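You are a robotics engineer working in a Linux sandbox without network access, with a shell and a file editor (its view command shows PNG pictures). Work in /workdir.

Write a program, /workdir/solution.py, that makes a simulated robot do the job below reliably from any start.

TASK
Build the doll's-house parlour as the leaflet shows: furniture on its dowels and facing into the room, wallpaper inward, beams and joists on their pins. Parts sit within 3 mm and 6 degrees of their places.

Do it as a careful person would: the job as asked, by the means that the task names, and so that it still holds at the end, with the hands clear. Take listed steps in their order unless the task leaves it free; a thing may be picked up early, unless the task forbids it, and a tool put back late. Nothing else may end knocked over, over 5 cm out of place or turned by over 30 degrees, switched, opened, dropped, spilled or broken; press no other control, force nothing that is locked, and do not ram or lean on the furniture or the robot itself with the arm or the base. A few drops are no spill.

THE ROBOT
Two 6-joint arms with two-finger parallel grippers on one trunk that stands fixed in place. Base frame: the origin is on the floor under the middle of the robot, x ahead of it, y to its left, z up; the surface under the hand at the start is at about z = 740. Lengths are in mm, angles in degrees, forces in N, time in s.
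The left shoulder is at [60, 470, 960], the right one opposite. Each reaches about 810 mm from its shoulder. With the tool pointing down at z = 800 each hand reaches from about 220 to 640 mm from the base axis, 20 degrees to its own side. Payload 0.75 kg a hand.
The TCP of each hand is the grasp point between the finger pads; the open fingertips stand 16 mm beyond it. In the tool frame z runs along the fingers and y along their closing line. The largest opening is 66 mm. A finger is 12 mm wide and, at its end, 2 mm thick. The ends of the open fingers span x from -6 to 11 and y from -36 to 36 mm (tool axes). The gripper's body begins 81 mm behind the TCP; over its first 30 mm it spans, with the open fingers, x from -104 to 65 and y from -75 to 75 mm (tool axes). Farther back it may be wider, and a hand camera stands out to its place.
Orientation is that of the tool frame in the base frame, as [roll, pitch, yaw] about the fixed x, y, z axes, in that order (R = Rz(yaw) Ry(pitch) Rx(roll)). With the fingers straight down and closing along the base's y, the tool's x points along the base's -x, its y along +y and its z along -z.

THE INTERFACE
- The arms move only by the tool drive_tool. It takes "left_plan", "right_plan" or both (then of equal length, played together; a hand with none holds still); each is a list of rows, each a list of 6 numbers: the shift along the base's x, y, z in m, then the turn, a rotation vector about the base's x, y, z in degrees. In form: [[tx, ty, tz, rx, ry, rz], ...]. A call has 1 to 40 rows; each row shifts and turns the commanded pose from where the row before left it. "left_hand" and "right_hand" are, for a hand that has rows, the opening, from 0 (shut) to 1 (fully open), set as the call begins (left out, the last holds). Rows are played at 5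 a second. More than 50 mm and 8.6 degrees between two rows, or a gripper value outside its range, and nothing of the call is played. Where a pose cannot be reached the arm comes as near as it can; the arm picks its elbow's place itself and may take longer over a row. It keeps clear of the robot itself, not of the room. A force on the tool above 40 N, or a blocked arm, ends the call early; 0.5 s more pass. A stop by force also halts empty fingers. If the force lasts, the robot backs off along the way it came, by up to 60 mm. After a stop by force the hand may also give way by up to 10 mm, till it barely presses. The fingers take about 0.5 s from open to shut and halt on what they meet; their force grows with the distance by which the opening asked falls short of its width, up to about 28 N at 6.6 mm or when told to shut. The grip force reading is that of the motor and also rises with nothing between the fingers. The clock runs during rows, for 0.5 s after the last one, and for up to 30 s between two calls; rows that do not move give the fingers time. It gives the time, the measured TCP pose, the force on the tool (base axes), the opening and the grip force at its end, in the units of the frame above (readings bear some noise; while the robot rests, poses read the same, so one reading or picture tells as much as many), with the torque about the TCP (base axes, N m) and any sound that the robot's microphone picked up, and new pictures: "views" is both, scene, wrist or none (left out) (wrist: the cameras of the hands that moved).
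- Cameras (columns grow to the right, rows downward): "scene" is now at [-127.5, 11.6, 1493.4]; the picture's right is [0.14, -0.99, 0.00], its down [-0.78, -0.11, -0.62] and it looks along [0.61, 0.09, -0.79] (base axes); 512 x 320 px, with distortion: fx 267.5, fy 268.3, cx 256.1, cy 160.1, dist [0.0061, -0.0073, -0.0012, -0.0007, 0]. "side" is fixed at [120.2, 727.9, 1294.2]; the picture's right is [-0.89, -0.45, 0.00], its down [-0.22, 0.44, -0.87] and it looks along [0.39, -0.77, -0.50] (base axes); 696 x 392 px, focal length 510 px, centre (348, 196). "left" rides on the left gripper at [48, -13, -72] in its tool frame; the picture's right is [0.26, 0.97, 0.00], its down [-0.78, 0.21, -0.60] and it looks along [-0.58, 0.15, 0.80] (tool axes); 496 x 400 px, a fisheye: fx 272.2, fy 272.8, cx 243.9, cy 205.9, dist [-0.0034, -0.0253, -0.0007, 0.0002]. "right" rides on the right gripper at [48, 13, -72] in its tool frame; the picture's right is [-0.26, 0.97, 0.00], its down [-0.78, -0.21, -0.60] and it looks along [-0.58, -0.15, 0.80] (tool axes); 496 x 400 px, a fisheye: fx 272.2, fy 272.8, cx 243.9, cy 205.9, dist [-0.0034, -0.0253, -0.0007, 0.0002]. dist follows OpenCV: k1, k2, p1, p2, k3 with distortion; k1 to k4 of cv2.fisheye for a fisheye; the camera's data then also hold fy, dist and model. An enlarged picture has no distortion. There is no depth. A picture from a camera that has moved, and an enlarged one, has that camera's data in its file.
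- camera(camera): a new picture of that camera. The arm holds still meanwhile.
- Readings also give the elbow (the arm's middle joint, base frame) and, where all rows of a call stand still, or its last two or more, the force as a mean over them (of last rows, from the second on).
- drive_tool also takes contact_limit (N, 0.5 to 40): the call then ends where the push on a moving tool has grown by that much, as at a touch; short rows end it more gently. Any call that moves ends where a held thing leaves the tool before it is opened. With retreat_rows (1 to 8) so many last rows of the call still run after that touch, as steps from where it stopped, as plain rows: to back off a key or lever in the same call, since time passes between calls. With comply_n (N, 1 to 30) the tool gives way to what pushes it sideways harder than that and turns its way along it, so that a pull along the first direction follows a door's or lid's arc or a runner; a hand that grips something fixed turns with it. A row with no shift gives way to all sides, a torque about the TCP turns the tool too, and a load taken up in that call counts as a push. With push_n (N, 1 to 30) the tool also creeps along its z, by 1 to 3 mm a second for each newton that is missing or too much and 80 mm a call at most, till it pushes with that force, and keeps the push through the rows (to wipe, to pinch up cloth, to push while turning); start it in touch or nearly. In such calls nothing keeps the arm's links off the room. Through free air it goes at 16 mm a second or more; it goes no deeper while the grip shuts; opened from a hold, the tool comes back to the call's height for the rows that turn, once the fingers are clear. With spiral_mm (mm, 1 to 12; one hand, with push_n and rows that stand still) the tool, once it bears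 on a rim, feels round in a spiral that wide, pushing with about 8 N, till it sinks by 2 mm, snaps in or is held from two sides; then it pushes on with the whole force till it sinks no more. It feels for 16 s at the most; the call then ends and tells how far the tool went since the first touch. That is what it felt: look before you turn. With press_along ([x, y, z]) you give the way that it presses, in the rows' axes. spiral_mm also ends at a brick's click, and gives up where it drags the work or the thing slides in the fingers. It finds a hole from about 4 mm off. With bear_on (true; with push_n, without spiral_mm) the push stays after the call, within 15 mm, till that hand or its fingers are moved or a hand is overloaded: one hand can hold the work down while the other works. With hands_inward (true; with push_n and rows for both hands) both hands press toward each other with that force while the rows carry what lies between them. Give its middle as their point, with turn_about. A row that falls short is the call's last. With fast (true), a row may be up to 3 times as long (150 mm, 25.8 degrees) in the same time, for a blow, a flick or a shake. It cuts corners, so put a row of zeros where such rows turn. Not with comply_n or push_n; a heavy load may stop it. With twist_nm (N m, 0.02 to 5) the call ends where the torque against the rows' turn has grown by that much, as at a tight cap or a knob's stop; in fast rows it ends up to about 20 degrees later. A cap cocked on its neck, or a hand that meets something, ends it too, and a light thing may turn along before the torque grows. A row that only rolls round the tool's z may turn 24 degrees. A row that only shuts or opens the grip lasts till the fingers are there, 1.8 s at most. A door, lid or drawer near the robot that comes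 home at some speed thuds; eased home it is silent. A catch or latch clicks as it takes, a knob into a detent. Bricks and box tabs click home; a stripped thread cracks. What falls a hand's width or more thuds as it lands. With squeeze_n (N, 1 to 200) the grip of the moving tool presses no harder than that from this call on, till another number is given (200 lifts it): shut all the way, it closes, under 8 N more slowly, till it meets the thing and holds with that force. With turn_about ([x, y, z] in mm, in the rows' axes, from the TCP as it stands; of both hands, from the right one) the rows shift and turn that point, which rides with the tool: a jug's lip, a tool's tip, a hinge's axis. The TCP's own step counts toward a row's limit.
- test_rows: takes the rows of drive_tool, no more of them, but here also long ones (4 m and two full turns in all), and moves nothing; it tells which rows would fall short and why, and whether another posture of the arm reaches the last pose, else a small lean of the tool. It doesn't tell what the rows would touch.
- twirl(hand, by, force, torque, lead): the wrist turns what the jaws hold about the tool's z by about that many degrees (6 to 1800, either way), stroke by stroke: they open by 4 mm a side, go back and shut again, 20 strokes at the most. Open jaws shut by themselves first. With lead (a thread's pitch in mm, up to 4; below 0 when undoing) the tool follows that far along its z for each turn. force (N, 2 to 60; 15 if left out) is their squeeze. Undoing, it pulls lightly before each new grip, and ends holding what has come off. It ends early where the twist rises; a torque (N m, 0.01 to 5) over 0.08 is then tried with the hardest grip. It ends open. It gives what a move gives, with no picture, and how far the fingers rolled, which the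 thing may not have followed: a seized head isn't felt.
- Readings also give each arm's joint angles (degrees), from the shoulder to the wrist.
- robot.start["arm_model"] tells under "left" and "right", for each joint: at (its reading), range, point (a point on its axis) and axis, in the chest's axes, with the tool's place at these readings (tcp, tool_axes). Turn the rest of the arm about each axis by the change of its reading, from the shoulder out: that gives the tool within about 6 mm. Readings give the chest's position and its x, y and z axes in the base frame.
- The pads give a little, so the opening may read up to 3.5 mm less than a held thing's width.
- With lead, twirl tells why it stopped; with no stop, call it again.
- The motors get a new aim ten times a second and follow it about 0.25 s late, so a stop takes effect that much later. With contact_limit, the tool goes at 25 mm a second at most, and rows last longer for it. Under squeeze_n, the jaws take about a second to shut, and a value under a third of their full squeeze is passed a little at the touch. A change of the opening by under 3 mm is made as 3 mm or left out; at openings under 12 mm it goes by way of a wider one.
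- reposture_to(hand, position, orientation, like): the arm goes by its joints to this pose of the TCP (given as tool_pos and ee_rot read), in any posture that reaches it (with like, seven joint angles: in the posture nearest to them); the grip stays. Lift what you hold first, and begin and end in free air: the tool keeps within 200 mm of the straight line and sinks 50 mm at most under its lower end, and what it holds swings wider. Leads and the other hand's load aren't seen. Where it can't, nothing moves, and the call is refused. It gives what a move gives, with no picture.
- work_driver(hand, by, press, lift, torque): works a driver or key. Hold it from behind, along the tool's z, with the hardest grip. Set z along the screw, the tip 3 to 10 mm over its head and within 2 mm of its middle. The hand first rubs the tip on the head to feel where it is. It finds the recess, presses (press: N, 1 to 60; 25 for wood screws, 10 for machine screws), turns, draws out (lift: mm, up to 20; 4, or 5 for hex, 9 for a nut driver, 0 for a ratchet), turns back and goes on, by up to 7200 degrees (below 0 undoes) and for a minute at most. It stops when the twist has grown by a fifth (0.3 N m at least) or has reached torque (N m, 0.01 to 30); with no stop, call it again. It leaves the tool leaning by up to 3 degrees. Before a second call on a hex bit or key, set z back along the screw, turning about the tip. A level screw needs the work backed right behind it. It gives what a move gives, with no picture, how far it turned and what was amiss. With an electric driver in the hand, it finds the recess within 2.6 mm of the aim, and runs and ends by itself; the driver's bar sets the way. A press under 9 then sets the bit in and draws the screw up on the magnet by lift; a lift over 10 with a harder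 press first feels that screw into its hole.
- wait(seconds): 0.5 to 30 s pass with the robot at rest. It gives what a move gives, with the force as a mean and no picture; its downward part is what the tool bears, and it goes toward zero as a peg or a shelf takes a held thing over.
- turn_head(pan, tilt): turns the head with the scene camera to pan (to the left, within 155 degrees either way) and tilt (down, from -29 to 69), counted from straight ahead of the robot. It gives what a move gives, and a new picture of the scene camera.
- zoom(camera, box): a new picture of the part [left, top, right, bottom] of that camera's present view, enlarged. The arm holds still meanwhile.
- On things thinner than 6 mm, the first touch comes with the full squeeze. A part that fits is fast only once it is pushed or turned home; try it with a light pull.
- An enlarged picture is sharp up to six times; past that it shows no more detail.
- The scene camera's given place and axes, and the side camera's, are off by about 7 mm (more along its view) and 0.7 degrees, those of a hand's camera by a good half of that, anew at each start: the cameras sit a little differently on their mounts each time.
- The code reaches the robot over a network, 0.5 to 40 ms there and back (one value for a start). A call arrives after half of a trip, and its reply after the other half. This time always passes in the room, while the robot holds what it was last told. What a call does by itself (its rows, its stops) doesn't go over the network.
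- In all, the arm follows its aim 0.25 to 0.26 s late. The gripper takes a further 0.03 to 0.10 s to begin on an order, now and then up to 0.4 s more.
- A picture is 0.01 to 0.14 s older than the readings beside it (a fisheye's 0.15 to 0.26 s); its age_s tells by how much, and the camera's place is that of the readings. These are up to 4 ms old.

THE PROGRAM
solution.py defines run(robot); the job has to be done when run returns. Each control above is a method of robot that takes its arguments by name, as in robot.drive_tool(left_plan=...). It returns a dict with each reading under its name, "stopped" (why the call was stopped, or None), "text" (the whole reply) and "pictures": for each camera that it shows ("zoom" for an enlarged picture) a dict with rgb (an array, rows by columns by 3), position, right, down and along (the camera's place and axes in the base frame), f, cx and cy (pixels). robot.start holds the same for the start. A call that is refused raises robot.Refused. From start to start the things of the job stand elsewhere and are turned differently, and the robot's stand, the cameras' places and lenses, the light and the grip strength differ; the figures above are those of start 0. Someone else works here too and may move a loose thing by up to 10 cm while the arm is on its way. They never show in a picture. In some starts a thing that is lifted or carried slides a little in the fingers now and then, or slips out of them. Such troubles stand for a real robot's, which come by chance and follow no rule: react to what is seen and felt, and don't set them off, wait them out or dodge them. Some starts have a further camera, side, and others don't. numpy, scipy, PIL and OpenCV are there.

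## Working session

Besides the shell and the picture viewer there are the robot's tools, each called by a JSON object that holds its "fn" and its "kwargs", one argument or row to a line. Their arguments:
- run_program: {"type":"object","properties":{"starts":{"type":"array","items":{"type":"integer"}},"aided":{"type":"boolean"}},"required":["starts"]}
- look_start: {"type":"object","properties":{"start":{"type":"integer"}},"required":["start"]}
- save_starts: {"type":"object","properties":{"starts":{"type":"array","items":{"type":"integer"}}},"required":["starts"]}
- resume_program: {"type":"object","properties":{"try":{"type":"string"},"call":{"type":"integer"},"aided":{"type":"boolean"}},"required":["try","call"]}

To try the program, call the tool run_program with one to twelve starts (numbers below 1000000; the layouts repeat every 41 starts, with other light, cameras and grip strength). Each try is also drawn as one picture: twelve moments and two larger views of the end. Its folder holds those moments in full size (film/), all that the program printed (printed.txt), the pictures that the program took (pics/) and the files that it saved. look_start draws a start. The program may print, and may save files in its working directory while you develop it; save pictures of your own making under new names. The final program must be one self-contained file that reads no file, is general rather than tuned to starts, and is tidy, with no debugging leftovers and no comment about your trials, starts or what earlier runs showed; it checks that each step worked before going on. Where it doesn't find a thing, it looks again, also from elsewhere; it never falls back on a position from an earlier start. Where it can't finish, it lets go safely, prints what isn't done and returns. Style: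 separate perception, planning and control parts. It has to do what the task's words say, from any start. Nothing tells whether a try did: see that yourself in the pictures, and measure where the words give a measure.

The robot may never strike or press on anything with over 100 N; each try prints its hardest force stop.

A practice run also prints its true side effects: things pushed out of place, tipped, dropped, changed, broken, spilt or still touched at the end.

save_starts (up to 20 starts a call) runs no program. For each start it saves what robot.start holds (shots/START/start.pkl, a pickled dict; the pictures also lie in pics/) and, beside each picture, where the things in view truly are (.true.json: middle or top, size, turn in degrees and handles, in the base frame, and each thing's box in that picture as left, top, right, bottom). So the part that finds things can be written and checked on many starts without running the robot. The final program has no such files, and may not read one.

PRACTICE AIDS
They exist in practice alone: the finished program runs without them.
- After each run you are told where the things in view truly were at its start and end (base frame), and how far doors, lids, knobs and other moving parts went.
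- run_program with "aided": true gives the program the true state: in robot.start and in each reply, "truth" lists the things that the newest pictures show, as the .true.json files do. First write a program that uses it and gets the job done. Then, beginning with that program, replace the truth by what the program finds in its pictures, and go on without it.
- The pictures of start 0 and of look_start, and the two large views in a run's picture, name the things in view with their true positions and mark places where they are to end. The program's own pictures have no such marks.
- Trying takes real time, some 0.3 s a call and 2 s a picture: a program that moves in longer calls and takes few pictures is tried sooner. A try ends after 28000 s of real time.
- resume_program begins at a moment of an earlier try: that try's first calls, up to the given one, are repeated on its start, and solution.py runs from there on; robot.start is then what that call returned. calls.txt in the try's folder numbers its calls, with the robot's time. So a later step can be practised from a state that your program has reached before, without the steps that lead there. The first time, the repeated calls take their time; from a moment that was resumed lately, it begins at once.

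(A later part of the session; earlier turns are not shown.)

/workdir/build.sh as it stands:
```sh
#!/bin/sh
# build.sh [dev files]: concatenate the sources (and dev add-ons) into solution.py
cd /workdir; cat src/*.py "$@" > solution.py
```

```bash
cd /workdir && cat src/46_build.py src/45_slide.py src/42_moves.py
```

```text
# ======================================================================================
# Control: the job as a whole
# ======================================================================================

def looking(side, x, y, z, heading, tilt):
    """A tool pose in the kit frame, given as for the left hand, that points down and somewhat inward."""
    return pose((x, y * side, z), turn(-heading * side * Z) @ turn(-tilt * Y) @ np.diag([-1.0, 1, -1]))


class Builder:
    """Follows the leaflet step by step, and recovers from what goes wrong."""

    ATTEMPTS = 10
    LOOKOUTS = [(-75, 75, 230, 30, 25), (-130, 250, 230, 0, 15), (-130, 450, 200, 0, 15), (-30, 300, 250, 0, 35),
                (-170, 60, 200, 60, 5), (20, 150, 260, 60, 35)]

    def __init__(self, world, eyes):
        self.world, self.eyes = world, eyes
        self.planner, self.finder = Planner(world), Finder(world, eyes)
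        self.mover = Mover(world, self.planner, eyes)
        self.handler = Handler(world, self.planner, eyes, self.finder, self.mover)
        self.slider = Slider(world, self.planner, eyes, self.mover)
        self.unfound = []

    def _look_from(self, hand, lookout, opening=FULL_OPENING):
        """Take a hand to a lookout, or as near to it from its own side as it can go."""
        for retreat in (0, 50, 100, 150):
            tool = shifted(looking(hand.side, *lookout), retreat * np.array([-0.2, hand.side, 0]))
            if self.planner.comfortable(hand, tool):
                with contextlib.suppress(Trouble):
                    return self.mover.travel(hand, tool, opening, look=True)
        raise Trouble(f"the {hand.name} hand cannot reach its lookout")

    def _warm_up(self, hand):
        """Let a hand see its own fingers and the floor from two sides, to learn its errors."""
        replies = [self._look_from(hand, (-75, 75, 200, 30, 25))]
        replies += [self.mover.open_to(hand, opening, look=True) for opening in (40, 18)]
        self.eyes.calibrate(hand, replies)
        self.eyes.from_hand(hand, replies[-1])
        with contextlib.suppress(Trouble):
            self.eyes.from_hand(hand, self._look_from(hand, (-100, 130, 210, 70, 35), 50))
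        self.mover.rest(hand)

    def prepare(self):
        self.eyes.calibrate_head()
        self.finder.check_slots()
        self.finder.find_missing(self.finder.overview())
        for hand in self.world.hands:
            self._warm_up(hand)
        self._seek_by_hand()

    def _search(self, views):
        for part in self.finder.find_missing(views):
            if part.name in WALLS:
                self.handler.survey(part)

    def _seek_by_hand(self):
        for hand in self.world.hands:
            for lookout in self.LOOKOUTS:
                if self.finder.missing() and not self.world.load(hand):
                    with contextlib.suppress(Trouble):
                        self._search([self.eyes.from_hand(hand, self._look_from(hand, lookout))])
            self.mover.make_way()
        self.unfound = self.finder.missing()

    def _seek_by_head(self):
        if self.finder.missing():
            self.finder.check_slots()
            self._search(self.finder.overview())

    def _find_walls(self, dropped):
        """Measure the fallen walls. One that the head sees edge-on is looked for under where it was dropped."""
        for wall in self.world.loose():
            if wall.name in WALLS and lean_of(wall.pose) > 8:
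                self.handler.survey(wall)
        for part in dropped:
            if part.name in WALLS:
                self._seek_by_head()
                if part.name in self.finder.missing():
                    wall = Part(part.name, shifted(part.pose, (FLOOR_TOP + WALL_HEIGHT / 2 - part.middle[2]) * Z))
                    self.world.parts.append(wall)
                    self.handler.survey(wall)

    def _take_stock(self):
        """Forget the parts that the head sees gone. Those that were set get a closer look first."""
        parts = [part for part in self.world.parts if not part.holder]
        bands = [[part for part in parts if np.clip(round(part.middle[1] / 280), -1, 1) == band] for band in (-1, 0, 1)]
        for group in filter(None, bands):
            for part in self.finder.gone(group, [self.eyes.from_head(np.vstack([p.corners for p in group]))]):
                if not part.place or self.handler.inspect(part).absent:
                    self.world.forget(part)
                elif not part.place.suits(part.pose, 1.3):
                    self.world.unseat(part)

    def _is_filled(self, place):
        """Whether a closer look shows that some part lies in a place after all."""
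        for part in self.world.loose():
            if part.name == place.kind and place.suits(part.pose, 3):
                if self.handler.inspect(part).absent:
                    self.world.forget(part)
                elif place.takes(part):
                    return True
        return False

    def _review(self):
        """See what the hands still hold, take them out of the way, and find what has gone astray."""
        self.eyes.follow_kit()
        dropped = [part for part in self.world.held() if not part.hold.gripping]
        for part in dropped:
            self.world.forget(part)
        for part in self.world.held():
            self.handler.lift_out(part)
        for hand in self.world.hands:
            if hand.pinching and not self.world.load(hand):
                self.mover.open_to(hand, hand.opening + 10)
        self.mover.make_way()
        self._find_walls(dropped)
        self._take_stock()
        self._seek_by_head()
        if self.finder.missing() != self.unfound:
            self._seek_by_hand()

    def _choose(self, place, step):
        """The best (part, plan) for a place, with an eye to a twin place that is still to be filled."""
        parts = ([part for part in self.world.parts if part.holder and part.name == place.kind]
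                 or [part for part in self.world.loose() if part.name == place.kind])
        twins = [other for other in step if other is not place and other.kind == place.kind and not other.part]
        options = []
        for part in parts:
            plan = self.planner.plan(part, place)
            if plan:
                paired = len(parts) == 2 == len(twins) + 1
                onward = self.planner.plan(parts[part is parts[0]], twins[0]) if paired else plan
                options.append((plan.cost + (onward.cost if onward else 40), part, plan))
        if not options:
            raise Trouble(f"no way to bring a {place.kind} to its place" if parts else f"no {place.kind} was found")
        return min(options, key=lambda option: option[0])[1:]

    def _fill(self, place, step, afresh):
        """One try at a place. A part in the hand is laid aside if it is the wrong one, or to begin afresh."""
        for part in self.world.held():
            if afresh or part.name != place.kind:
                self.handler.lay_aside(part)
                self._review()
        if afresh and place.kind in self.finder.missing():
            self._seek_by_hand()
        if not self._is_filled(place):
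            part, plan = self._choose(place, step)
            self.handler.bring(part, place, plan)

    def _assemble(self, steps):
        """Fill the first open place, again and again, until a last look shows none. Returns whether it came to that."""
        tries = {place: 0 for step in steps for place in step}
        while True:
            try:
                self._review()
            except MISHAPS as mishap:
                print(f"While looking round: {mishap}")
            place, step = next(((place, step) for step in steps for place in step if not place.part), (None, None))
            if place is None or tries[place] >= self.ATTEMPTS:
                return place is None
            tries[place] += 1
            try:
                self._fill(place, step, tries[place] % 3 == 0)
            except MISHAPS as mishap:
                print(f"At the {place.kind}: {mishap}")

    def _free_hands(self):
        for put_away in (self.handler.lay_aside, self.handler.set_down):
            for part in self.world.held():
                with contextlib.suppress(*MISHAPS):
                    put_away(part)

    def _slide(self, draw):
        self._free_hands()
        for attempt in range(0 if self.world.held() else 3):
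            try:
                if attempt:
                    self._review()
                return self.slider.slide(draw)
            except MISHAPS as mishap:
                print(f"While sliding the mat: {mishap}")

    def build(self, steps):
        """Furnish the room, raise the rest with the mat drawn near, and look it all over with the mat back home."""
        self._assemble(steps[:2])
        self._slide(self.planner.handy_draw())
        if self._assemble(steps):
            self._slide(0)
            self._assemble(steps)

    def withdraw(self):
        """Set down whatever is still held, leave the mat at home, and take the hands clear."""
        self._slide(0)
        with contextlib.suppress(*MISHAPS):
            self.mover.make_way()


def set_up(robot):
    """Move the arms out of the head's view, and find the kit."""
    link = Link(robot)
    hands = [Hand(link, name) for name in SIDES]
    link.listeners += [hand.read for hand in hands]
    for hand in hands:
        hand.swing_to(backward(hand.side, rest_pose(hand.side)))
    for pan, tilt in ((0, 46), (0, 54), (-20, 46), (20, 46), (0, 36)):
        view = View(link.call("turn_head", pan=pan, tilt=tilt)["pictures"]["scene"])
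        kit = find_kit(view)
        if kit is not None:
            world = World(kit, hands)
            link.listeners.append(world.refresh)
            return Builder(world, Eyes(link, world, view))
    raise Trouble("the kit was not found")


def run(robot):
    steps, builder = leaflet_steps(), None
    try:
        builder = set_up(robot)
        builder.prepare()
        builder.build(steps)
    except MISHAPS as mishap:
        print(f"Stopped: {mishap}")
    if builder:
        builder.withdraw()
    undone = [place.kind for step in steps for place in step if not place.part]
    print("Not in place: " + ", ".join(undone) if undone else "The parlour is built.")


# ======================================================================================
# Control: sliding the mat
# ======================================================================================

class Slider:
    """Slides the mat over the bench, with one hand on the post rack and one on a rail."""

    def __init__(self, world, planner, eyes, mover):
        self.world, self.planner, self.eyes, self.mover = world, planner, eyes, mover

    def _way_to(self, draw):
        """The motion that leaves the mat drawn in by some mm from its home, and how far that moves the posts."""
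        M, posts = self.world.bench.pose @ pose(-draw * X), np.c_[SOCKETS, np.zeros(4)]
        return M, np.linalg.norm(apply(M, posts) - posts, axis=1).max()

    def _take(self, hold):
        hand, mover = hold.hand, self.mover
        self.eyes.from_hand(hand, mover.travel(hand, hold.grasp @ pose(-STAND_OFF * Z), hold.opening, look=True))
        self.eyes.from_hand(hand, mover.glide(hand, hold.grasp @ pose(-14 * Z), look=True))
        for _ in range(3):
            if np.linalg.norm(gap(hold.grasp, self.world.tool(hand))[:3]) > 1.5:
                mover.glide(hand, hold.grasp)
        if not mover.shut(hold):
            self.planner.failures[hand].append(hold.grasp)
            raise Trouble(f"the {hand.name} hand found no hold on the mat")

    def _tow(self, draw):
        """The arms are soft, so their aims run ahead, step by step, till the mat is seen to have arrived."""
        world, hands = self.world, self.world.hands
        aims = [hand.q for hand in hands]
        for tolerance in np.linspace(0.5, 1.8, 24) + 4 * (draw > 0):
            M, left = self._way_to(draw)
            if left < tolerance:
                return
            step, tools = blend(np.eye(4), M, min(0.8, 15 / left)), np.array([world.tool(hand) for hand in hands])
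            ways = {hand: np.linspace(aim, aim + world.reckoning.readings(hand.side, step @ tool) - hand.q, 5)[1:]
                    for hand, aim, tool in zip(hands, aims, tools)}
            aims = [way[-1] for way in ways.values()]
            drive(ways, free=False)
            self.eyes.shift_kit(level_motion(tools[:, :3, 3], np.array([world.tool(hand)[:3, 3] for hand in hands])))
            if not self.eyes.follow_kit():
                raise Trouble("the mat does not show where the hands have taken it")
            if any(np.linalg.norm(gap(hand.read_tool, forward(hand.side, aim))[:3]) > 60
                   for hand, aim in zip(hands, aims)):
                raise Trouble("the mat does not slide")
        raise Trouble("the mat does not come to its place")

    def _let_go(self, holds):
        """Take the spring out of the arms, and open their fingers."""
        drive({hold.hand: [hold.hand.q] for hold in holds}, free=False, settle=0)
        for hold in holds:
            self.mover.release(hold)

    def slide(self, draw):
        M, left = self._way_to(draw)
        if left < 2.2 + 6 * (draw > 0):
            return
        holds, taken = [self.planner.towing(hand, M) for hand in self.world.hands], []
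        if not all(holds):
            raise Trouble("the mat cannot be taken hold of")
        try:
            for hold in holds:
                taken.append(hold)
                self._take(hold)
            self._tow(draw)
        finally:
            self._let_go(taken)
        for hold in holds:
            self.mover.glide(hold.hand, self.world.tool(hold.hand) @ pose(-STAND_OFF * Z))
            self.mover.rest(hold.hand)


# ======================================================================================
# Control: moves in the kit frame
# ======================================================================================

def rest_pose(side):
    """Where a hand waits, in the base frame: out to its side, pointing down."""
    return pose((330, 480 * side, 1040), np.diag([-1.0, 1, -1]))


class Mover:
    def __init__(self, world, planner, eyes):
        self.world, self.planner, self.eyes = world, planner, eyes

    def _readings(self, hand, tools):
        return [self.world.reckoning.readings(hand.side, tool) for tool in tools]

    def _route(self, hand, tool, opening=None):
        """Tool poses, one a row, that lead round all obstacles, and their clearances; or None."""
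        space = self.planner.space(hand, opening=max(hand.opening, opening or 0))
        goal = space.joints(tool)
        if not space.reaches(goal, -1) or space.clearance(goal)[0] < 0.5:
            return None
        found = space.route(space.joints(self.world.tool(hand)), goal)
        if found is None:
            return None
        way, clear = found
        lengths = np.maximum(space.strides(way) / pace_for(clear[1:]), np.abs(np.diff(way, axis=0)).max(1) / 9)
        rows = np.r_[0, np.cumsum(lengths)]
        marks = np.linspace(0, rows[-1], int(rows[-1]) + 2)[1:]
        postures = np.array([np.interp(marks, rows, joint) for joint in way.T]).T
        return space.tools(postures), np.interp(marks, rows, clear)

    def travel(self, hand, tool, opening=None, look=False, check=None, purpose=None):
        """Take a hand to a pose.

        The other hand makes way if it has to; if that is no help, later plans shun the pose that the move was for.
        Before narrows, and before the end if there is a check to make of the view, it stops to look.
        """
        route, other = self._route(hand, tool, opening), self.world.other(hand)
        if route is None and not self.resting(other):
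            self.rest(other)
            route = self._route(hand, tool, opening)
        if route is None:
            self.planner.failures[hand].append(tool if purpose is None else purpose)
            raise Trouble(f"no clear way for the {hand.name} hand")
        way, clear = route
        roomy = np.flatnonzero((clear > 17)
                               & (np.linalg.norm(way[:, :3, 3] - tool[:3, 3], axis=1) > (45 if check else 0)))
        if len(roomy) > 3 and (check or clear[roomy[-1]:].min() < 12) and hand in self.eyes.mounts:
            view = self.eyes.from_hand(hand, hand.follow(self._readings(hand, way[:roomy[-1] + 1]),
                                                         opening=opening, look=True))
            way = way[roomy[-1] + 1:]
            if check:
                check(view)
        return hand.follow(self._readings(hand, way), opening=opening, look=look)

    def resting(self, hand):
        return np.linalg.norm(gap(hand.read_tool, rest_pose(hand.side))) < 30

    def rest(self, hand):
        """Take an empty hand out to its side, if it has a clear way there."""
        if not self.world.load(hand) and not self.resting(hand):
            route = self._route(hand, inverse(self.world.reckoning.kit) @ rest_pose(hand.side))
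            if route:
                hand.follow(self._readings(hand, route[0]))

    def make_way(self):
        for hand in 2 * self.world.hands:
            self.rest(hand)

    def glide(self, hand, *tools, step=5, press=0.0, **options):
        """Go straight from pose to pose, by step mm a row, and then bear down by press mm."""
        way = []
        for start, stop in zip((self.world.tool(hand), *tools), tools):
            count = 1 + int(np.linalg.norm(gap(start, stop) * (1, 1, 1, 2, 2, 2)) / step)
            way += [blend(start, stop, (k + 1) / count) for k in range(count)]
        depths = np.arange(press, 0, -2.5)[::-1]
        return hand.follow(self._readings(hand, way + way[-1:] * len(depths)),
                           press=np.pad(depths, (len(way), 0)), **options)

    def carry(self, part, at, **options):
        """Glide so that a held part comes to a pose."""
        return self.glide(part.holder, at @ part.hold.grasp, **options)

    def centre(self, part, at, tolerance, **options):
        """Small moves end a little at random, so repeat them till a held part lies over a pose."""
        for _ in range(4):
            if np.linalg.norm(gap(at, part.pose)[:2]) > tolerance:
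                self.carry(part, at, **options)

    def circle(self, part, at, radii):
        """Lead a held part twice round a pose, in a level spiral between two radii, and bear down meanwhile."""
        offsets = [radius * turn(45 * k * Z)[0] for k, radius in enumerate(np.linspace(*radii, 16))] + [0 * Z]
        part.holder.follow(self._readings(part.holder, [shifted(at, by) @ part.hold.grasp for by in offsets]), press=5)

    @staticmethod
    def open_to(hand, opening, look=False):
        return hand.follow([], opening=opening, settle=4, look=look)

    def shut(self, hold):
        """Shut the fingers of a hold. Returns whether something of the right width is between them."""
        for _ in range(2):
            self.open_to(hold.hand, 0)
        return max(hold.width - 5, 0.8) < hold.hand.opening < hold.width + hold.play

    def release(self, hold):
        self.open_to(hold.hand, max(hold.opening - 7, hold.hand.opening + 7))
```

```bash
cd /workdir && cp -r src dev/src_v9 && cat dev/resume.txt; ls dev/origin.txt; cat dev/x6.py; ./build.sh dev/spy.py dev/state.py dev/rec.py dev/x6.py; df -h /workdir | tail -1
```

```text
038_start56 80

def run(robot):
    steps=_S['steps']=leaflet_steps();B=None
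    try:
        B=_S['B']=resumed(Link(robot),steps)
        if B is None: B=_S['B']=set_up(robot);B.prepare()
        elif not B.world.bench.pose[:3,3].any(): B.eyes.calibrate_head()
        B.build(steps)
    except Trouble as t: print('Stopped:',t)
    except Exception: log(traceback.format_exc());print('CRASH',traceback.format_exc()[-150:])
    if B: dump();B.withdraw()
    print([p.kind for s in steps for p in s if not p.part],'c%d cpu %.0f wall %.0f'%(_S['calls'],time.process_time(),time.time()-_T0))
/dev/vda        252G   45G   37G  55% /
ls: cannot access 'dev/origin.txt': No such file or directory
```

{"fn": "run_program", "kwargs": {
  "starts": [264,265,266,267,268,269,270,271,272,273,274,275],
  "aided": true
}}

```text
start 264: the program ran to its end; ended at 1623 s after 843 calls; force stops 0; side effects: none; picture: runs/046_start264/film.png
truly, at the start (base frame, mm): model fireplace middle [468.0, -165.0, 776.0], turned -90.0 degrees; model dresser middle [425.0, -364.0, 789.0], turned 79.0 degrees; model longcase clock middle [468.0, -332.0, 792.0], turned -90.0 degrees; round model table middle [378.0, -59.0, 766.0], turned 163.0 degrees; model armchair middle [387.0, -281.0, 772.0], turned 28.0 degrees; slotted corner post middle [415.0, 370.0, 819.0], turned -90.0 degrees; slotted corner post middle [415.0, 318.0, 819.0], turned -90.0 degrees; slotted corner post middle [415.0, 266.0, 819.0], turned -90.0 degrees; slotted corner post middle [415.0, 214.0, 819.0], turned -90.0 degrees; long wall panel middle [656.0, 292.0, 804.0], turned -90.0 degrees; window wall panel middle [587.0, 292.0, 804.0], turned -90.0 degrees; door wall panel middle [513.0, 292.0, 804.0], turned -90.0 degrees; long ceiling beam middle [662.0, -255.0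, 767.0], turned -90.0 degrees; pale ceiling joist middle [566.0, -256.0, 762.0], turned -90.0 degrees; long ceiling beam middle [614.0, -255.0, 767.0], turned -90.0 degrees; pale ceiling joist middle [523.0, -255.0, 762.0], turned -90.0 degrees
truly, at the end (base frame, mm): model fireplace middle [611.0, 20.0, 794.0], turned -90.0 degrees; model dresser middle [611.0, 81.0, 807.0], turned -90.0 degrees; model longcase clock middle [612.0, -43.0, 810.0], turned -92.0 degrees; round model table middle [541.0, 53.0, 784.0], turned -175.0 degrees; model armchair middle [545.0, -22.0, 790.0], turned -125.0 degrees; slotted corner post middle [494.0, 121.0, 823.0], turned -90.0 degrees; slotted corner post middle [494.0, -79.0, 823.0], turned 90.0 degrees; slotted corner post middle [624.0, -80.0, 823.0], turned 90.0 degrees; slotted corner post middle [625.0, 120.0, 823.0], turned 90.0 degrees; long wall panel middle [623.0, 21.0, 822.0], turned -90.0 degrees; window wall panel middle [559.0, 120.0, 822.0], turned 0.0 degrees; door wall panel middle [558.0, -80.0, 822.0], turned 180.0 degrees; long ceiling beam middle [494.0, 20.0, 887.0], turned -90.0 degrees; pale ceiling joist middle [559.0, -15.0, 892.0], turned 180.0 degrees; long ceiling beam middle [624.0, 20.0, 887.0], turned -90.0 degrees; pale ceiling joist middle [559.0, 56.0, 892.0], turned 0.0 degrees
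At the post: the post does not show in the left hand
At the post: the post does not show in the left hand
At the post: the post does not show in the left hand
[] c843 cpu 391 wall 3136

start 265: the program ran to its end; ended at 1627 s after 878 calls; force stops 0; side effects: none; picture: runs/046_start265/film.png
truly, at the start (base frame, mm): model fireplace middle [443.0, -34.0, 776.0], turned -6.0 degrees; model dresser middle [530.0, -273.0, 789.0], turned -79.0 degrees; model longcase clock middle [518.0, -332.0, 792.0], turned -90.0 degrees; round model table middle [479.0, -112.0, 766.0], turned -156.0 degrees; model armchair middle [462.0, -370.0, 772.0], turned -65.0 degrees; slotted corner post middle [465.0, 370.0, 819.0], turned -90.0 degrees; slotted corner post middle [465.0, 318.0, 819.0], turned -90.0 degrees; slotted corner post middle [465.0, 266.0, 819.0], turned -90.0 degrees; slotted corner post middle [465.0, 214.0, 819.0], turned -90.0 degrees; long wall panel middle [706.0, 292.0, 804.0], turned -90.0 degrees; window wall panel middle [637.0, 292.0, 804.0], turned -90.0 degrees; door wall panel middle [563.0, 292.0, 804.0], turned -90.0 degrees; long ceiling beam middle [712.0, -255.0, 767.0], turned -90.0 degrees; pale ceiling joist middle [616.0, -256.0, 762.0], turned -90.0 degrees; long ceiling beam middle [664.0, -255.0, 767.0], turned -90.0 degrees; pale ceiling joist middle [573.0, -255.0, 762.0], turned -90.0 degrees
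truly, at the end (base frame, mm): model fireplace middle [661.0, 20.0, 794.0], turned -90.0 degrees; model dresser middle [662.0, 81.0, 807.0], turned -91.0 degrees; model longcase clock middle [663.0, -43.0, 810.0], turned -91.0 degrees; round model table middle [592.0, 52.0, 784.0], turned -126.0 degrees; model armchair middle [596.0, -21.0, 790.0], turned -125.0 degrees; slotted corner post middle [544.0, -79.0, 823.0], turned 90.0 degrees; slotted corner post middle [545.0, 121.0, 823.0], turned 90.0 degrees; slotted corner post middle [674.0, -80.0, 823.0], turned 0.0 degrees; slotted corner post middle [675.0, 120.0, 823.0], turned 90.0 degrees; long wall panel middle [674.0, 20.0, 822.0], turned -90.0 degrees; window wall panel middle [609.0, 121.0, 822.0], turned 0.0 degrees; door wall panel middle [609.0, -79.0, 822.0], turned 180.0 degrees; long ceiling beam middle [675.0, 20.0, 887.0], turned -90.0 degrees; pale ceiling joist middle [610.0, 56.0, 892.0], turned 0.0 degrees; long ceiling beam middle [545.0, 21.0, 887.0], turned -90.0 degrees; pale ceiling joist middle [610.0, -15.0, 892.0], turned 179.0 degrees
[] c878 cpu 308 wall 3110

start 266: the program ran to its end; ended at 1641 s after 873 calls; force stops 0; side effects: none; picture: runs/046_start266/film.png
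truly, at the start (base frame, mm): model fireplace middle [345.0, -1.0, 776.0], turned 170.0 degrees; model dresser middle [423.0, -214.0, 789.0], turned -144.0 degrees; model longcase clock middle [418.0, -332.0, 792.0], turned -90.0 degrees; round model table middle [355.0, -165.0, 766.0], turned 170.0 degrees; model armchair middle [364.0, -405.0, 766.0], turned 16.0 degrees; slotted corner post middle [365.0, 370.0, 819.0], turned -90.0 degrees; slotted corner post middle [365.0, 318.0, 819.0], turned -90.0 degrees; slotted corner post middle [365.0, 266.0, 819.0], turned -90.0 degrees; slotted corner post middle [365.0, 214.0, 819.0], turned -90.0 degrees; long wall panel middle [606.0, 292.0, 804.0], turned -90.0 degrees; window wall panel middle [537.0, 292.0, 804.0], turned -90.0 degrees; door wall panel middle [463.0, 292.0, 804.0], turned -90.0 degrees; long ceiling beam middle [612.0, -255.0, 767.0], turned -90.0 degrees; pale ceiling joist middle [516.0, -256.0, 762.0], turned -90.0 degrees; long ceiling beam middle [564.0, -255.0, 767.0], turned -90.0 degrees; pale ceiling joist middle [473.0, -255.0, 762.0], turned -90.0 degrees
truly, at the end (base frame, mm): model fireplace middle [561.0, 19.0, 794.0], turned -89.0 degrees; model dresser middle [561.0, 80.0, 807.0], turned -89.0 degrees; model longcase clock middle [562.0, -44.0, 810.0], turned -89.0 degrees; round model table middle [491.0, 50.0, 784.0], turned 109.0 degrees; model armchair middle [495.0, -23.0, 790.0], turned -124.0 degrees; slotted corner post middle [575.0, -81.0, 823.0], turned -90.0 degrees; slotted corner post middle [444.0, 118.0, 823.0], turned -90.0 degrees; slotted corner post middle [444.0, -81.0, 823.0], turned 90.0 degrees; slotted corner post middle [574.0, 119.0, 823.0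], turned 90.0 degrees; long wall panel middle [574.0, 19.0, 822.0], turned -90.0 degrees; window wall panel middle [508.0, 118.0, 822.0], turned 0.0 degrees; door wall panel middle [509.0, -82.0, 822.0], turned -180.0 degrees; long ceiling beam middle [444.0, 18.0, 887.0], turned -90.0 degrees; pale ceiling joist middle [509.0, 54.0, 892.0], turned 0.0 degrees; long ceiling beam middle [574.0, 19.0, 887.0], turned -90.0 degrees; pale ceiling joist middle [510.0, -18.0, 892.0], turned -180.0 degrees
At the long wall: the long wall lies otherwise than was thought
At the long wall: the long wall has shifted in the fingers
[] c873 cpu 370 wall 3072

start 267: the program ran to its end; ended at 1671 s after 896 calls; force stops 0; side effects: none; picture: runs/046_start267/film.png
truly, at the start (base frame, mm): model fireplace middle [414.0, -134.0, 776.0], turned 126.0 degrees; model dresser middle [393.0, -367.0, 789.0], turned 153.0 degrees; model longcase clock middle [468.0, -332.0, 792.0], turned -90.0 degrees; round model table middle [408.0, -195.0, 766.0], turned -90.0 degrees; model armchair middle [458.0, -225.0, 772.0], turned 87.0 degrees; slotted corner post middle [415.0, 370.0, 819.0], turned -90.0 degrees; slotted corner post middle [415.0, 318.0, 819.0], turned -90.0 degrees; slotted corner post middle [415.0, 266.0, 819.0], turned -90.0 degrees; slotted corner post middle [415.0, 214.0, 819.0], turned -90.0 degrees; long wall panel middle [656.0, 292.0, 804.0], turned -90.0 degrees; window wall panel middle [587.0, 292.0, 804.0], turned -90.0 degrees; door wall panel middle [513.0, 292.0, 804.0], turned -90.0 degrees; long ceiling beam middle [662.0, -255.0, 767.0], turned -90.0 degrees; pale ceiling joist middle [566.0, -256.0, 762.0], turned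 -90.0 degrees; long ceiling beam middle [614.0, -255.0, 767.0], turned -90.0 degrees; pale ceiling joist middle [523.0, -255.0, 762.0], turned -90.0 degrees
truly, at the end (base frame, mm): model fireplace middle [611.0, 20.0, 794.0], turned -90.0 degrees; model dresser middle [611.0, 81.0, 807.0], turned -90.0 degrees; model longcase clock middle [613.0, -43.0, 810.0], turned -91.0 degrees; round model table middle [541.0, 52.0, 784.0], turned 47.0 degrees; model armchair middle [546.0, -22.0, 790.0], turned -124.0 degrees; slotted corner post middle [625.0, -80.0, 823.0], turned -90.0 degrees; slotted corner post middle [494.0, -80.0, 823.0], turned 90.0 degrees; slotted corner post middle [494.0, 120.0, 823.0], turned 90.0 degrees; slotted corner post middle [624.0, 121.0, 823.0], turned 90.0 degrees; long wall panel middle [623.0, 21.0, 822.0], turned -90.0 degrees; window wall panel middle [558.0, 120.0, 822.0], turned 0.0 degrees; door wall panel middle [559.0, -80.0, 822.0], turned -180.0 degrees; long ceiling beam middle [624.0, 20.0, 887.0], turned -90.0 degrees; pale ceiling joist middle [559.0, 56.0, 892.0], turned 0.0 degrees; long ceiling beam middle [494.0, 20.0, 887.0], turned -90.0 degrees; pale ceiling joist middle [559.0, -16.0, 892.0], turned -180.0 degrees
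At the long wall: the long wall has been moved
At the window wall: the window wall is not where it was
At the door wall: the door wall lies otherwise than was thought
[] c896 cpu 349 wall 3120

start 268: the program ran to its end; ended at 1457 s after 798 calls; force stops 0; side effects: none; picture: runs/046_start268/film.png
truly, at the start (base frame, mm): model fireplace middle [385.0, -114.0, 776.0], turned -63.0 degrees; model dresser middle [468.0, -355.0, 789.0], turned -90.0 degrees; model longcase clock middle [468.0, -432.0, 792.0], turned -90.0 degrees; round model table middle [382.0, -260.0, 766.0], turned 140.0 degrees; model armchair middle [414.0, -479.0, 772.0], turned -59.0 degrees; slotted corner post middle [415.0, 270.0, 819.0], turned -90.0 degrees; slotted corner post middle [415.0, 218.0, 819.0], turned -90.0 degrees; slotted corner post middle [415.0, 166.0, 819.0], turned -90.0 degrees; slotted corner post middle [415.0, 114.0, 819.0], turned -90.0 degrees; long wall panel middle [656.0, 192.0, 804.0], turned -90.0 degrees; window wall panel middle [587.0, 192.0, 804.0], turned -90.0 degrees; door wall panel middle [513.0, 192.0, 804.0], turned -90.0 degrees; long ceiling beam middle [662.0, -355.0, 767.0], turned -90.0 degrees; pale ceiling joist middle [566.0, -356.0, 762.0], turned -90.0 degrees; long ceiling beam middle [614.0, -355.0, 767.0], turned -90.0 degrees; pale ceiling joist middle [523.0, -355.0, 762.0], turned -90.0 degrees
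truly, at the end (base frame, mm): model fireplace middle [611.0, -79.0, 794.0], turned -90.0 degrees; model dresser middle [611.0, -19.0, 807.0], turned -90.0 degrees; model longcase clock middle [611.0, -142.0, 810.0], turned -89.0 degrees; round model table middle [541.0, -47.0, 784.0], turned -70.0 degrees; model armchair middle [545.0, -121.0, 790.0], turned -125.0 degrees; slotted corner post middle [494.0, 21.0, 823.0], turned -90.0 degrees; slotted corner post middle [493.0, -179.0, 823.0], turned 180.0 degrees; slotted corner post middle [623.0, -180.0, 823.0], turned -90.0 degrees; slotted corner post middle [624.0, 21.0, 823.0], turned 180.0 degrees; long wall panel middle [623.0, -80.0, 822.0], turned -90.0 degrees; window wall panel middle [559.0, 21.0, 822.0], turned 0.0 degrees; door wall panel middle [558.0, -179.0, 822.0], turned 180.0 degrees; long ceiling beam middle [493.0, -79.0, 887.0], turned -90.0 degrees; pale ceiling joist middle [559.0, -43.0, 892.0], turned -1.0 degrees; long ceiling beam middle [624.0, -80.0, 887.0], turned -90.0 degrees; pale ceiling joist middle [558.0, -116.0, 892.0], turned 180.0 degrees
At the door wall: the door wall lies otherwise than was thought
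[] c798 cpu 302 wall 2880

start 269: the program ran to its end; ended at 1451 s after 777 calls; force stops 0; side effects: none; picture: runs/046_start269/film.png
truly, at the start (base frame, mm): model fireplace middle [355.0, -51.0, 776.0], turned 0.0 degrees; model dresser middle [444.0, -277.0, 789.0], turned 86.0 degrees; model longcase clock middle [418.0, -332.0, 792.0], turned -90.0 degrees; round model table middle [348.0, -144.0, 766.0], turned -113.0 degrees; model armchair middle [419.0, -428.0, 762.0], turned -9.0 degrees; slotted corner post middle [365.0, 370.0, 819.0], turned -90.0 degrees; slotted corner post middle [365.0, 318.0, 819.0], turned -90.0 degrees; slotted corner post middle [365.0, 266.0, 819.0], turned -90.0 degrees; slotted corner post middle [365.0, 214.0, 819.0], turned -90.0 degrees; long wall panel middle [606.0, 292.0, 804.0], turned -90.0 degrees; window wall panel middle [537.0, 292.0, 804.0], turned -90.0 degrees; door wall panel middle [463.0, 292.0, 804.0], turned -90.0 degrees; long ceiling beam middle [612.0, -255.0, 767.0], turned -90.0 degrees; pale ceiling joist middle [516.0, -256.0, 762.0], turned -90.0 degrees; long ceiling beam middle [564.0, -255.0, 767.0], turned -90.0 degrees; pale ceiling joist middle [473.0, -255.0, 762.0], turned -90.0 degrees
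truly, at the end (base frame, mm): model fireplace middle [561.0, 20.0, 794.0], turned -90.0 degrees; model dresser middle [562.0, 81.0, 807.0], turned -90.0 degrees; model longcase clock middle [563.0, -43.0, 810.0], turned -90.0 degrees; round model table middle [492.0, 52.0, 784.0], turned -6.0 degrees; model armchair middle [496.0, -22.0, 790.0], turned -124.0 degrees; slotted corner post middle [444.0, 120.0, 823.0], turned -90.0 degrees; slotted corner post middle [445.0, -80.0, 823.0], turned 90.0 degrees; slotted corner post middle [575.0, -80.0, 823.0], turned 90.0 degrees; slotted corner post middle [575.0, 120.0, 823.0], turned 90.0 degrees; long wall panel middle [574.0, 21.0, 822.0], turned -90.0 degrees; window wall panel middle [509.0, 120.0, 822.0], turned 0.0 degrees; door wall panel middle [510.0, -80.0, 822.0], turned 180.0 degrees; long ceiling beam middle [445.0, 20.0, 887.0], turned -90.0 degrees; pale ceiling joist middle [510.0, 56.0, 892.0], turned 0.0 degrees; long ceiling beam middle [575.0, 20.0, 887.0], turned -90.0 degrees; pale ceiling joist middle [510.0, -16.0, 892.0], turned -180.0 degrees
[] c777 cpu 316 wall 2764

start 270: the program ran to its end; ended at 1377 s after 759 calls; force stops 0; side effects: none; picture: runs/046_start270/film.png
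truly, at the start (base frame, mm): model fireplace middle [346.0, -299.0, 776.0], turned 102.0 degrees; model dresser middle [361.0, -440.0, 789.0], turned 173.0 degrees; model longcase clock middle [418.0, -432.0, 792.0], turned -90.0 degrees; round model table middle [334.0, -216.0, 766.0], turned -37.0 degrees; model armchair middle [408.0, -326.0, 772.0], turned -171.0 degrees; slotted corner post middle [365.0, 270.0, 819.0], turned -90.0 degrees; slotted corner post middle [365.0, 218.0, 819.0], turned -90.0 degrees; slotted corner post middle [365.0, 166.0, 819.0], turned -90.0 degrees; slotted corner post middle [365.0, 114.0, 819.0], turned -90.0 degrees; long wall panel middle [606.0, 192.0, 804.0], turned -90.0 degrees; window wall panel middle [537.0, 192.0, 804.0], turned -90.0 degrees; door wall panel middle [463.0, 192.0, 804.0], turned -90.0 degrees; long ceiling beam middle [612.0, -355.0, 767.0], turned -90.0 degrees; pale ceiling joist middle [516.0, -356.0, 762.0], turned -90.0 degrees; long ceiling beam middle [564.0, -355.0, 767.0], turned -90.0 degrees; pale ceiling joist middle [473.0, -355.0, 762.0], turned -90.0 degrees
truly, at the end (base frame, mm): model fireplace middle [560.0, -79.0, 794.0], turned -90.0 degrees; model dresser middle [560.0, -18.0, 807.0], turned -90.0 degrees; model longcase clock middle [561.0, -142.0, 810.0], turned -90.0 degrees; round model table middle [490.0, -47.0, 784.0], turned -119.0 degrees; model armchair middle [494.0, -121.0, 790.0], turned -125.0 degrees; slotted corner post middle [443.0, 21.0, 823.0], turned -90.0 degrees; slotted corner post middle [443.0, -179.0, 823.0], turned 180.0 degrees; slotted corner post middle [573.0, -179.0, 823.0], turned -90.0 degrees; slotted corner post middle [573.0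, 21.0, 823.0], turned 180.0 degrees; long wall panel middle [572.0, -80.0, 822.0], turned -90.0 degrees; window wall panel middle [507.0, 21.0, 822.0], turned 0.0 degrees; door wall panel middle [507.0, -179.0, 822.0], turned 180.0 degrees; long ceiling beam middle [443.0, -79.0, 887.0], turned -90.0 degrees; pale ceiling joist middle [508.0, -43.0, 892.0], turned 0.0 degrees; long ceiling beam middle [573.0, -79.0, 887.0], turned -90.0 degrees; pale ceiling joist middle [508.0, -115.0, 892.0], turned 180.0 degrees
[] c759 cpu 291 wall 2728

start 271: the program ran to its end; ended at 1469 s after 763 calls; force stops 0; side effects: none; picture: runs/046_start271/film.png
truly, at the start (base frame, mm): model fireplace middle [417.0, -100.0, 776.0], turned -110.0 degrees; model dresser middle [382.0, -537.0, 749.0], turned 174.0 degrees; model longcase clock middle [468.0, -432.0, 792.0], turned -90.0 degrees; round model table middle [435.0, -266.0, 766.0], turned 34.0 degrees; model armchair middle [501.0, -495.0, 768.0], turned 52.0 degrees; slotted corner post middle [415.0, 270.0, 819.0], turned -90.0 degrees; slotted corner post middle [415.0, 218.0, 819.0], turned -90.0 degrees; slotted corner post middle [415.0, 166.0, 819.0], turned -90.0 degrees; slotted corner post middle [415.0, 114.0, 819.0], turned -90.0 degrees; long wall panel middle [656.0, 192.0, 804.0], turned -90.0 degrees; window wall panel middle [587.0, 192.0, 804.0], turned -90.0 degrees; door wall panel middle [513.0, 192.0, 804.0], turned -90.0 degrees; long ceiling beam middle [662.0, -355.0, 767.0], turned -90.0 degrees; pale ceiling joist middle [566.0, -356.0, 762.0], turned -90.0 degrees; long ceiling beam middle [614.0, -355.0, 767.0], turned -90.0 degrees; pale ceiling joist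 middle [523.0, -355.0, 762.0], turned -90.0 degrees
truly, at the end (base frame, mm): model fireplace middle [612.0, -80.0, 794.0], turned -90.0 degrees; model dresser middle [612.0, -19.0, 807.0], turned -90.0 degrees; model longcase clock middle [613.0, -143.0, 810.0], turned -90.0 degrees; round model table middle [542.0, -48.0, 784.0], turned 177.0 degrees; model armchair middle [546.0, -122.0, 790.0], turned -125.0 degrees; slotted corner post middle [495.0, 20.0, 823.0], turned -90.0 degrees; slotted corner post middle [495.0, -180.0, 823.0], turned -90.0 degrees; slotted corner post middle [625.0, -180.0, 823.0], turned -90.0 degrees; slotted corner post middle [625.0, 20.0, 823.0], turned 179.0 degrees; long wall panel middle [624.0, -81.0, 822.0], turned -90.0 degrees; window wall panel middle [560.0, 20.0, 822.0], turned 0.0 degrees; door wall panel middle [559.0, -180.0, 822.0], turned 180.0 degrees; long ceiling beam middle [700.0, -305.0, 749.0], turned -90.0 degrees; pale ceiling joist middle [566.0, -355.0, 762.0], turned -90.0 degrees; long ceiling beam middle [625.0, -81.0, 887.0], turned -90.0 degrees; pale ceiling joist middle [523.0, -355.0, 762.0], turned -90.0 degrees
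At the door wall: the door wall lies otherwise than was thought
At the beam: stopped in row 7 (right hand): the held thing left the tool; the commanded pose is now the measured one
At the beam: no way to bring a beam to its place
At the beam: no way to bring a beam to its place
At the beam: no way to bring a beam to its place
At the beam: no way to bring a beam to its place
At the beam: no way to bring a beam to its place
At the beam: no way to bring a beam to its place
At the beam: no way to bring a beam to its place
At the beam: no way to bring a beam to its place
At the beam: no way to bring a beam to its place
['beam', 'joist', 'joist'] c763 cpu 399 wall 2738

start 272: the program ran to its end; ended at 1230 s after 681 calls; force stops 0; side effects: none; picture: runs/046_start272/film.png
truly, at the start (base frame, mm): model fireplace middle [313.0, -239.0, 776.0], turned 17.0 degrees; model dresser middle [293.0, -296.0, 789.0], turned 123.0 degrees; model longcase clock middle [368.0, -382.0, 792.0], turned -90.0 degrees; round model table middle [318.0, -178.0, 766.0], turned -1.0 degrees; model armchair middle [406.0, -464.0, 762.0], turned -14.0 degrees; slotted corner post middle [315.0, 320.0, 819.0], turned -90.0 degrees; slotted corner post middle [315.0, 268.0, 819.0], turned -90.0 degrees; slotted corner post middle [315.0, 216.0, 819.0], turned -90.0 degrees; slotted corner post middle [315.0, 164.0, 819.0], turned -90.0 degrees; long wall panel middle [556.0, 242.0, 804.0], turned -90.0 degrees; window wall panel middle [487.0, 242.0, 804.0], turned -90.0 degrees; door wall panel middle [413.0, 242.0, 804.0], turned -90.0 degrees; long ceiling beam middle [562.0, -305.0, 767.0], turned -90.0 degrees; pale ceiling joist middle [466.0, -306.0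, 762.0], turned -90.0 degrees; long ceiling beam middle [514.0, -305.0, 767.0], turned -90.0 degrees; pale ceiling joist middle [424.0, -305.0, 762.0], turned -90.0 degrees
truly, at the end (base frame, mm): model fireplace middle [511.0, -29.0, 794.0], turned -90.0 degrees; model dresser middle [511.0, 32.0, 807.0], turned -90.0 degrees; model longcase clock middle [512.0, -92.0, 810.0], turned -90.0 degrees; round model table middle [441.0, 2.0, 784.0], turned 116.0 degrees; model armchair middle [445.0, -71.0, 790.0], turned -125.0 degrees; slotted corner post middle [524.0, 71.0, 823.0], turned -90.0 degrees; slotted corner post middle [394.0, 71.0, 823.0], turned -90.0 degrees; slotted corner post middle [394.0, -129.0, 823.0], turned -90.0 degrees; slotted corner post middle [525.0, -129.0, 823.0], turned -90.0 degrees; long wall panel middle [523.0, -30.0, 822.0], turned -90.0 degrees; window wall panel middle [458.0, 71.0, 822.0], turned 0.0 degrees; door wall panel middle [459.0, -129.0, 822.0], turned -180.0 degrees; long ceiling beam middle [394.0, -29.0, 887.0], turned -90.0 degrees; pale ceiling joist middle [459.0, 7.0, 892.0], turned -180.0 degrees; long ceiling beam middle [524.0, -29.0, 887.0], turned -90.0 degrees; pale ceiling joist middle [459.0, -66.0, 892.0], turned 0.0 degrees
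[] c681 cpu 287 wall 2198

start 273: the program ran to its end; ended at 2269 s after 1014 calls; force stops 0; side effects: none; picture: runs/046_start273/film.png
truly, at the start (base frame, mm): model fireplace middle [331.0, -14.0, 776.0], turned 10.0 degrees; model dresser middle [406.0, -379.0, 789.0], turned 28.0 degrees; model longcase clock middle [418.0, -332.0, 792.0], turned -90.0 degrees; round model table middle [347.0, -85.0, 766.0], turned 156.0 degrees; model armchair middle [337.0, -404.0, 767.0], turned 52.0 degrees; slotted corner post middle [365.0, 370.0, 819.0], turned -90.0 degrees; slotted corner post middle [365.0, 318.0, 819.0], turned -90.0 degrees; slotted corner post middle [365.0, 266.0, 819.0], turned -90.0 degrees; slotted corner post middle [365.0, 214.0, 819.0], turned -90.0 degrees; long wall panel middle [606.0, 292.0, 804.0], turned -90.0 degrees; window wall panel middle [537.0, 292.0, 804.0], turned -90.0 degrees; door wall panel middle [463.0, 292.0, 804.0], turned -90.0 degrees; long ceiling beam middle [612.0, -255.0, 767.0], turned -90.0 degrees; pale ceiling joist middle [516.0, -256.0, 762.0], turned -90.0 degrees; long ceiling beam middle [564.0, -255.0, 767.0], turned -90.0 degrees; pale ceiling joist middle [473.0, -255.0, 762.0], turned -90.0 degrees
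truly, at the end (base frame, mm): model fireplace middle [563.0, 20.0, 794.0], turned -90.0 degrees; model dresser middle [563.0, 81.0, 807.0], turned -91.0 degrees; model longcase clock middle [565.0, -42.0, 810.0], turned -89.0 degrees; round model table middle [493.0, 52.0, 784.0], turned 163.0 degrees; model armchair middle [497.0, -22.0, 790.0], turned -125.0 degrees; slotted corner post middle [577.0, -80.0, 823.0], turned -90.0 degrees; slotted corner post middle [445.0, 120.0, 823.0], turned -90.0 degrees; slotted corner post middle [446.0, -80.0, 823.0], turned 90.0 degrees; slotted corner post middle [575.0, 121.0, 823.0], turned 90.0 degrees; long wall panel middle [575.0, 20.0, 822.0], turned -90.0 degrees; window wall panel middle [510.0, 120.0, 822.0], turned 0.0 degrees; door wall panel middle [511.0, -80.0, 822.0], turned -180.0 degrees; long ceiling beam middle [576.0, 20.0, 887.0], turned -90.0 degrees; pale ceiling joist middle [511.0, 56.0, 892.0], turned 0.0 degrees; long ceiling beam middle [446.0, 20.0, 887.0], turned 90.0 degrees; pale ceiling joist middle [511.0, -16.0, 892.0], turned -180.0 degrees
At the dresser: stopped in row 7 (right hand): the held thing left the tool; the commanded pose is now the measured one
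At the dresser: the dresser has been moved
At the dresser: the dresser has been moved
At the dresser: the dresser has been moved
At the long wall: the long wall lies otherwise than was thought
At the window wall: the window wall does not go in
At the beam: stopped in row 5 (right hand): the held thing left the tool; the commanded pose is now the measured one
[] c1014 cpu 871 wall 4125

start 274: the program ran to its end; ended at 1592 s after 845 calls; force stops 0; side effects: none; picture: runs/046_start274/film.png
truly, at the start (base frame, mm): model fireplace middle [330.0, -169.0, 776.0], turned 173.0 degrees; model dresser middle [480.0, -475.0, 789.0], turned 151.0 degrees; model longcase clock middle [418.0, -432.0, 792.0], turned -90.0 degrees; round model table middle [362.0, -257.0, 766.0], turned 71.0 degrees; model armchair middle [361.0, -505.0, 762.0], turned -77.0 degrees; slotted corner post middle [365.0, 270.0, 819.0], turned -90.0 degrees; slotted corner post middle [365.0, 218.0, 819.0], turned -90.0 degrees; slotted corner post middle [365.0, 166.0, 819.0], turned -90.0 degrees; slotted corner post middle [365.0, 114.0, 819.0], turned -90.0 degrees; long wall panel middle [606.0, 192.0, 804.0], turned -90.0 degrees; window wall panel middle [537.0, 192.0, 804.0], turned -90.0 degrees; door wall panel middle [463.0, 192.0, 804.0], turned -90.0 degrees; long ceiling beam middle [612.0, -355.0, 767.0], turned -90.0 degrees; pale ceiling joist middle [516.0, -356.0, 762.0], turned -90.0 degrees; long ceiling beam middle [567.0, -322.0, 767.0], turned -93.0 degrees; pale ceiling joist middle [473.0, -355.0, 762.0], turned -90.0 degrees
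truly, at the end (base frame, mm): model fireplace middle [561.0, -80.0, 794.0], turned -90.0 degrees; model dresser middle [562.0, -19.0, 807.0], turned -90.0 degrees; model longcase clock middle [563.0, -143.0, 810.0], turned -90.0 degrees; round model table middle [491.0, -48.0, 784.0], turned -10.0 degrees; model armchair middle [495.0, -122.0, 790.0], turned -124.0 degrees; slotted corner post middle [444.0, 20.0, 823.0], turned -90.0 degrees; slotted corner post middle [444.0, -180.0, 823.0], turned -179.0 degrees; slotted corner post middle [575.0, -180.0, 823.0], turned -90.0 degrees; slotted corner post middle [575.0, 20.0, 823.0], turned -180.0 degrees; long wall panel middle [574.0, -81.0, 822.0], turned -90.0 degrees; window wall panel middle [509.0, 19.0, 822.0], turned 0.0 degrees; door wall panel middle [509.0, -180.0, 822.0], turned 180.0 degrees; long ceiling beam middle [444.0, -80.0, 887.0], turned -90.0 degrees; pale ceiling joist middle [509.0, -44.0, 892.0], turned -180.0 degrees; long ceiling beam middle [574.0, -80.0, 887.0], turned -90.0 degrees; pale ceiling joist middle [510.0, -116.0, 892.0], turned -180.0 degrees
At the armchair: the armchair is not where it was
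At the window wall: stopped in row 6 (left hand): the held thing left the tool; the commanded pose is now the measured one
At the window wall: the fingers missed the window wall
[] c845 cpu 359 wall 2981

start 275: the program ran to its end; ended at 1569 s after 844 calls; force stops 0; side effects: none; picture: runs/046_start275/film.png
truly, at the start (base frame, mm): model fireplace middle [419.0, -29.0, 776.0], turned -41.0 degrees; model dresser middle [457.0, -420.0, 779.0], turned -112.0 degrees; model longcase clock middle [468.0, -332.0, 792.0], turned -90.0 degrees; round model table middle [425.0, -127.0, 766.0], turned -49.0 degrees; model armchair middle [517.0, -378.0, 772.0], turned 127.0 degrees; slotted corner post middle [415.0, 370.0, 819.0], turned -90.0 degrees; slotted corner post middle [415.0, 318.0, 819.0], turned -90.0 degrees; slotted corner post middle [415.0, 266.0, 819.0], turned -90.0 degrees; slotted corner post middle [415.0, 214.0, 819.0], turned -90.0 degrees; long wall panel middle [656.0, 292.0, 804.0], turned -90.0 degrees; window wall panel middle [587.0, 292.0, 804.0], turned -90.0 degrees; door wall panel middle [513.0, 292.0, 804.0], turned -90.0 degrees; long ceiling beam middle [662.0, -255.0, 767.0], turned -90.0 degrees; pale ceiling joist middle [566.0, -256.0, 762.0], turned -90.0 degrees; long ceiling beam middle [614.0, -255.0, 767.0], turned -90.0 degrees; pale ceiling joist middle [523.0, -255.0, 762.0], turned -90.0 degrees
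truly, at the end (base frame, mm): model fireplace middle [610.0, 20.0, 794.0], turned -90.0 degrees; model dresser middle [611.0, 81.0, 807.0], turned -90.0 degrees; model longcase clock middle [611.0, -43.0, 810.0], turned -90.0 degrees; round model table middle [541.0, 52.0, 784.0], turned 21.0 degrees; model armchair middle [545.0, -21.0, 790.0], turned -125.0 degrees; slotted corner post middle [624.0, -80.0, 823.0], turned -91.0 degrees; slotted corner post middle [494.0, 121.0, 823.0], turned -90.0 degrees; slotted corner post middle [493.0, -79.0, 823.0], turned 90.0 degrees; slotted corner post middle [624.0, 121.0, 823.0], turned 90.0 degrees; long wall panel middle [623.0, 20.0, 822.0], turned -90.0 degrees; window wall panel middle [558.0, 121.0, 822.0], turned 0.0 degrees; door wall panel middle [558.0, -79.0, 822.0], turned -180.0 degrees; long ceiling beam middle [494.0, 20.0, 887.0], turned -90.0 degrees; pale ceiling joist middle [559.0, 56.0, 892.0], turned 0.0 degrees; long ceiling beam middle [624.0, 20.0, 887.0], turned -90.0 degrees; pale ceiling joist middle [559.0, -16.0, 892.0], turned -180.0 degrees
At the long wall: the long wall has been moved
[] c844 cpu 341 wall 3067
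```

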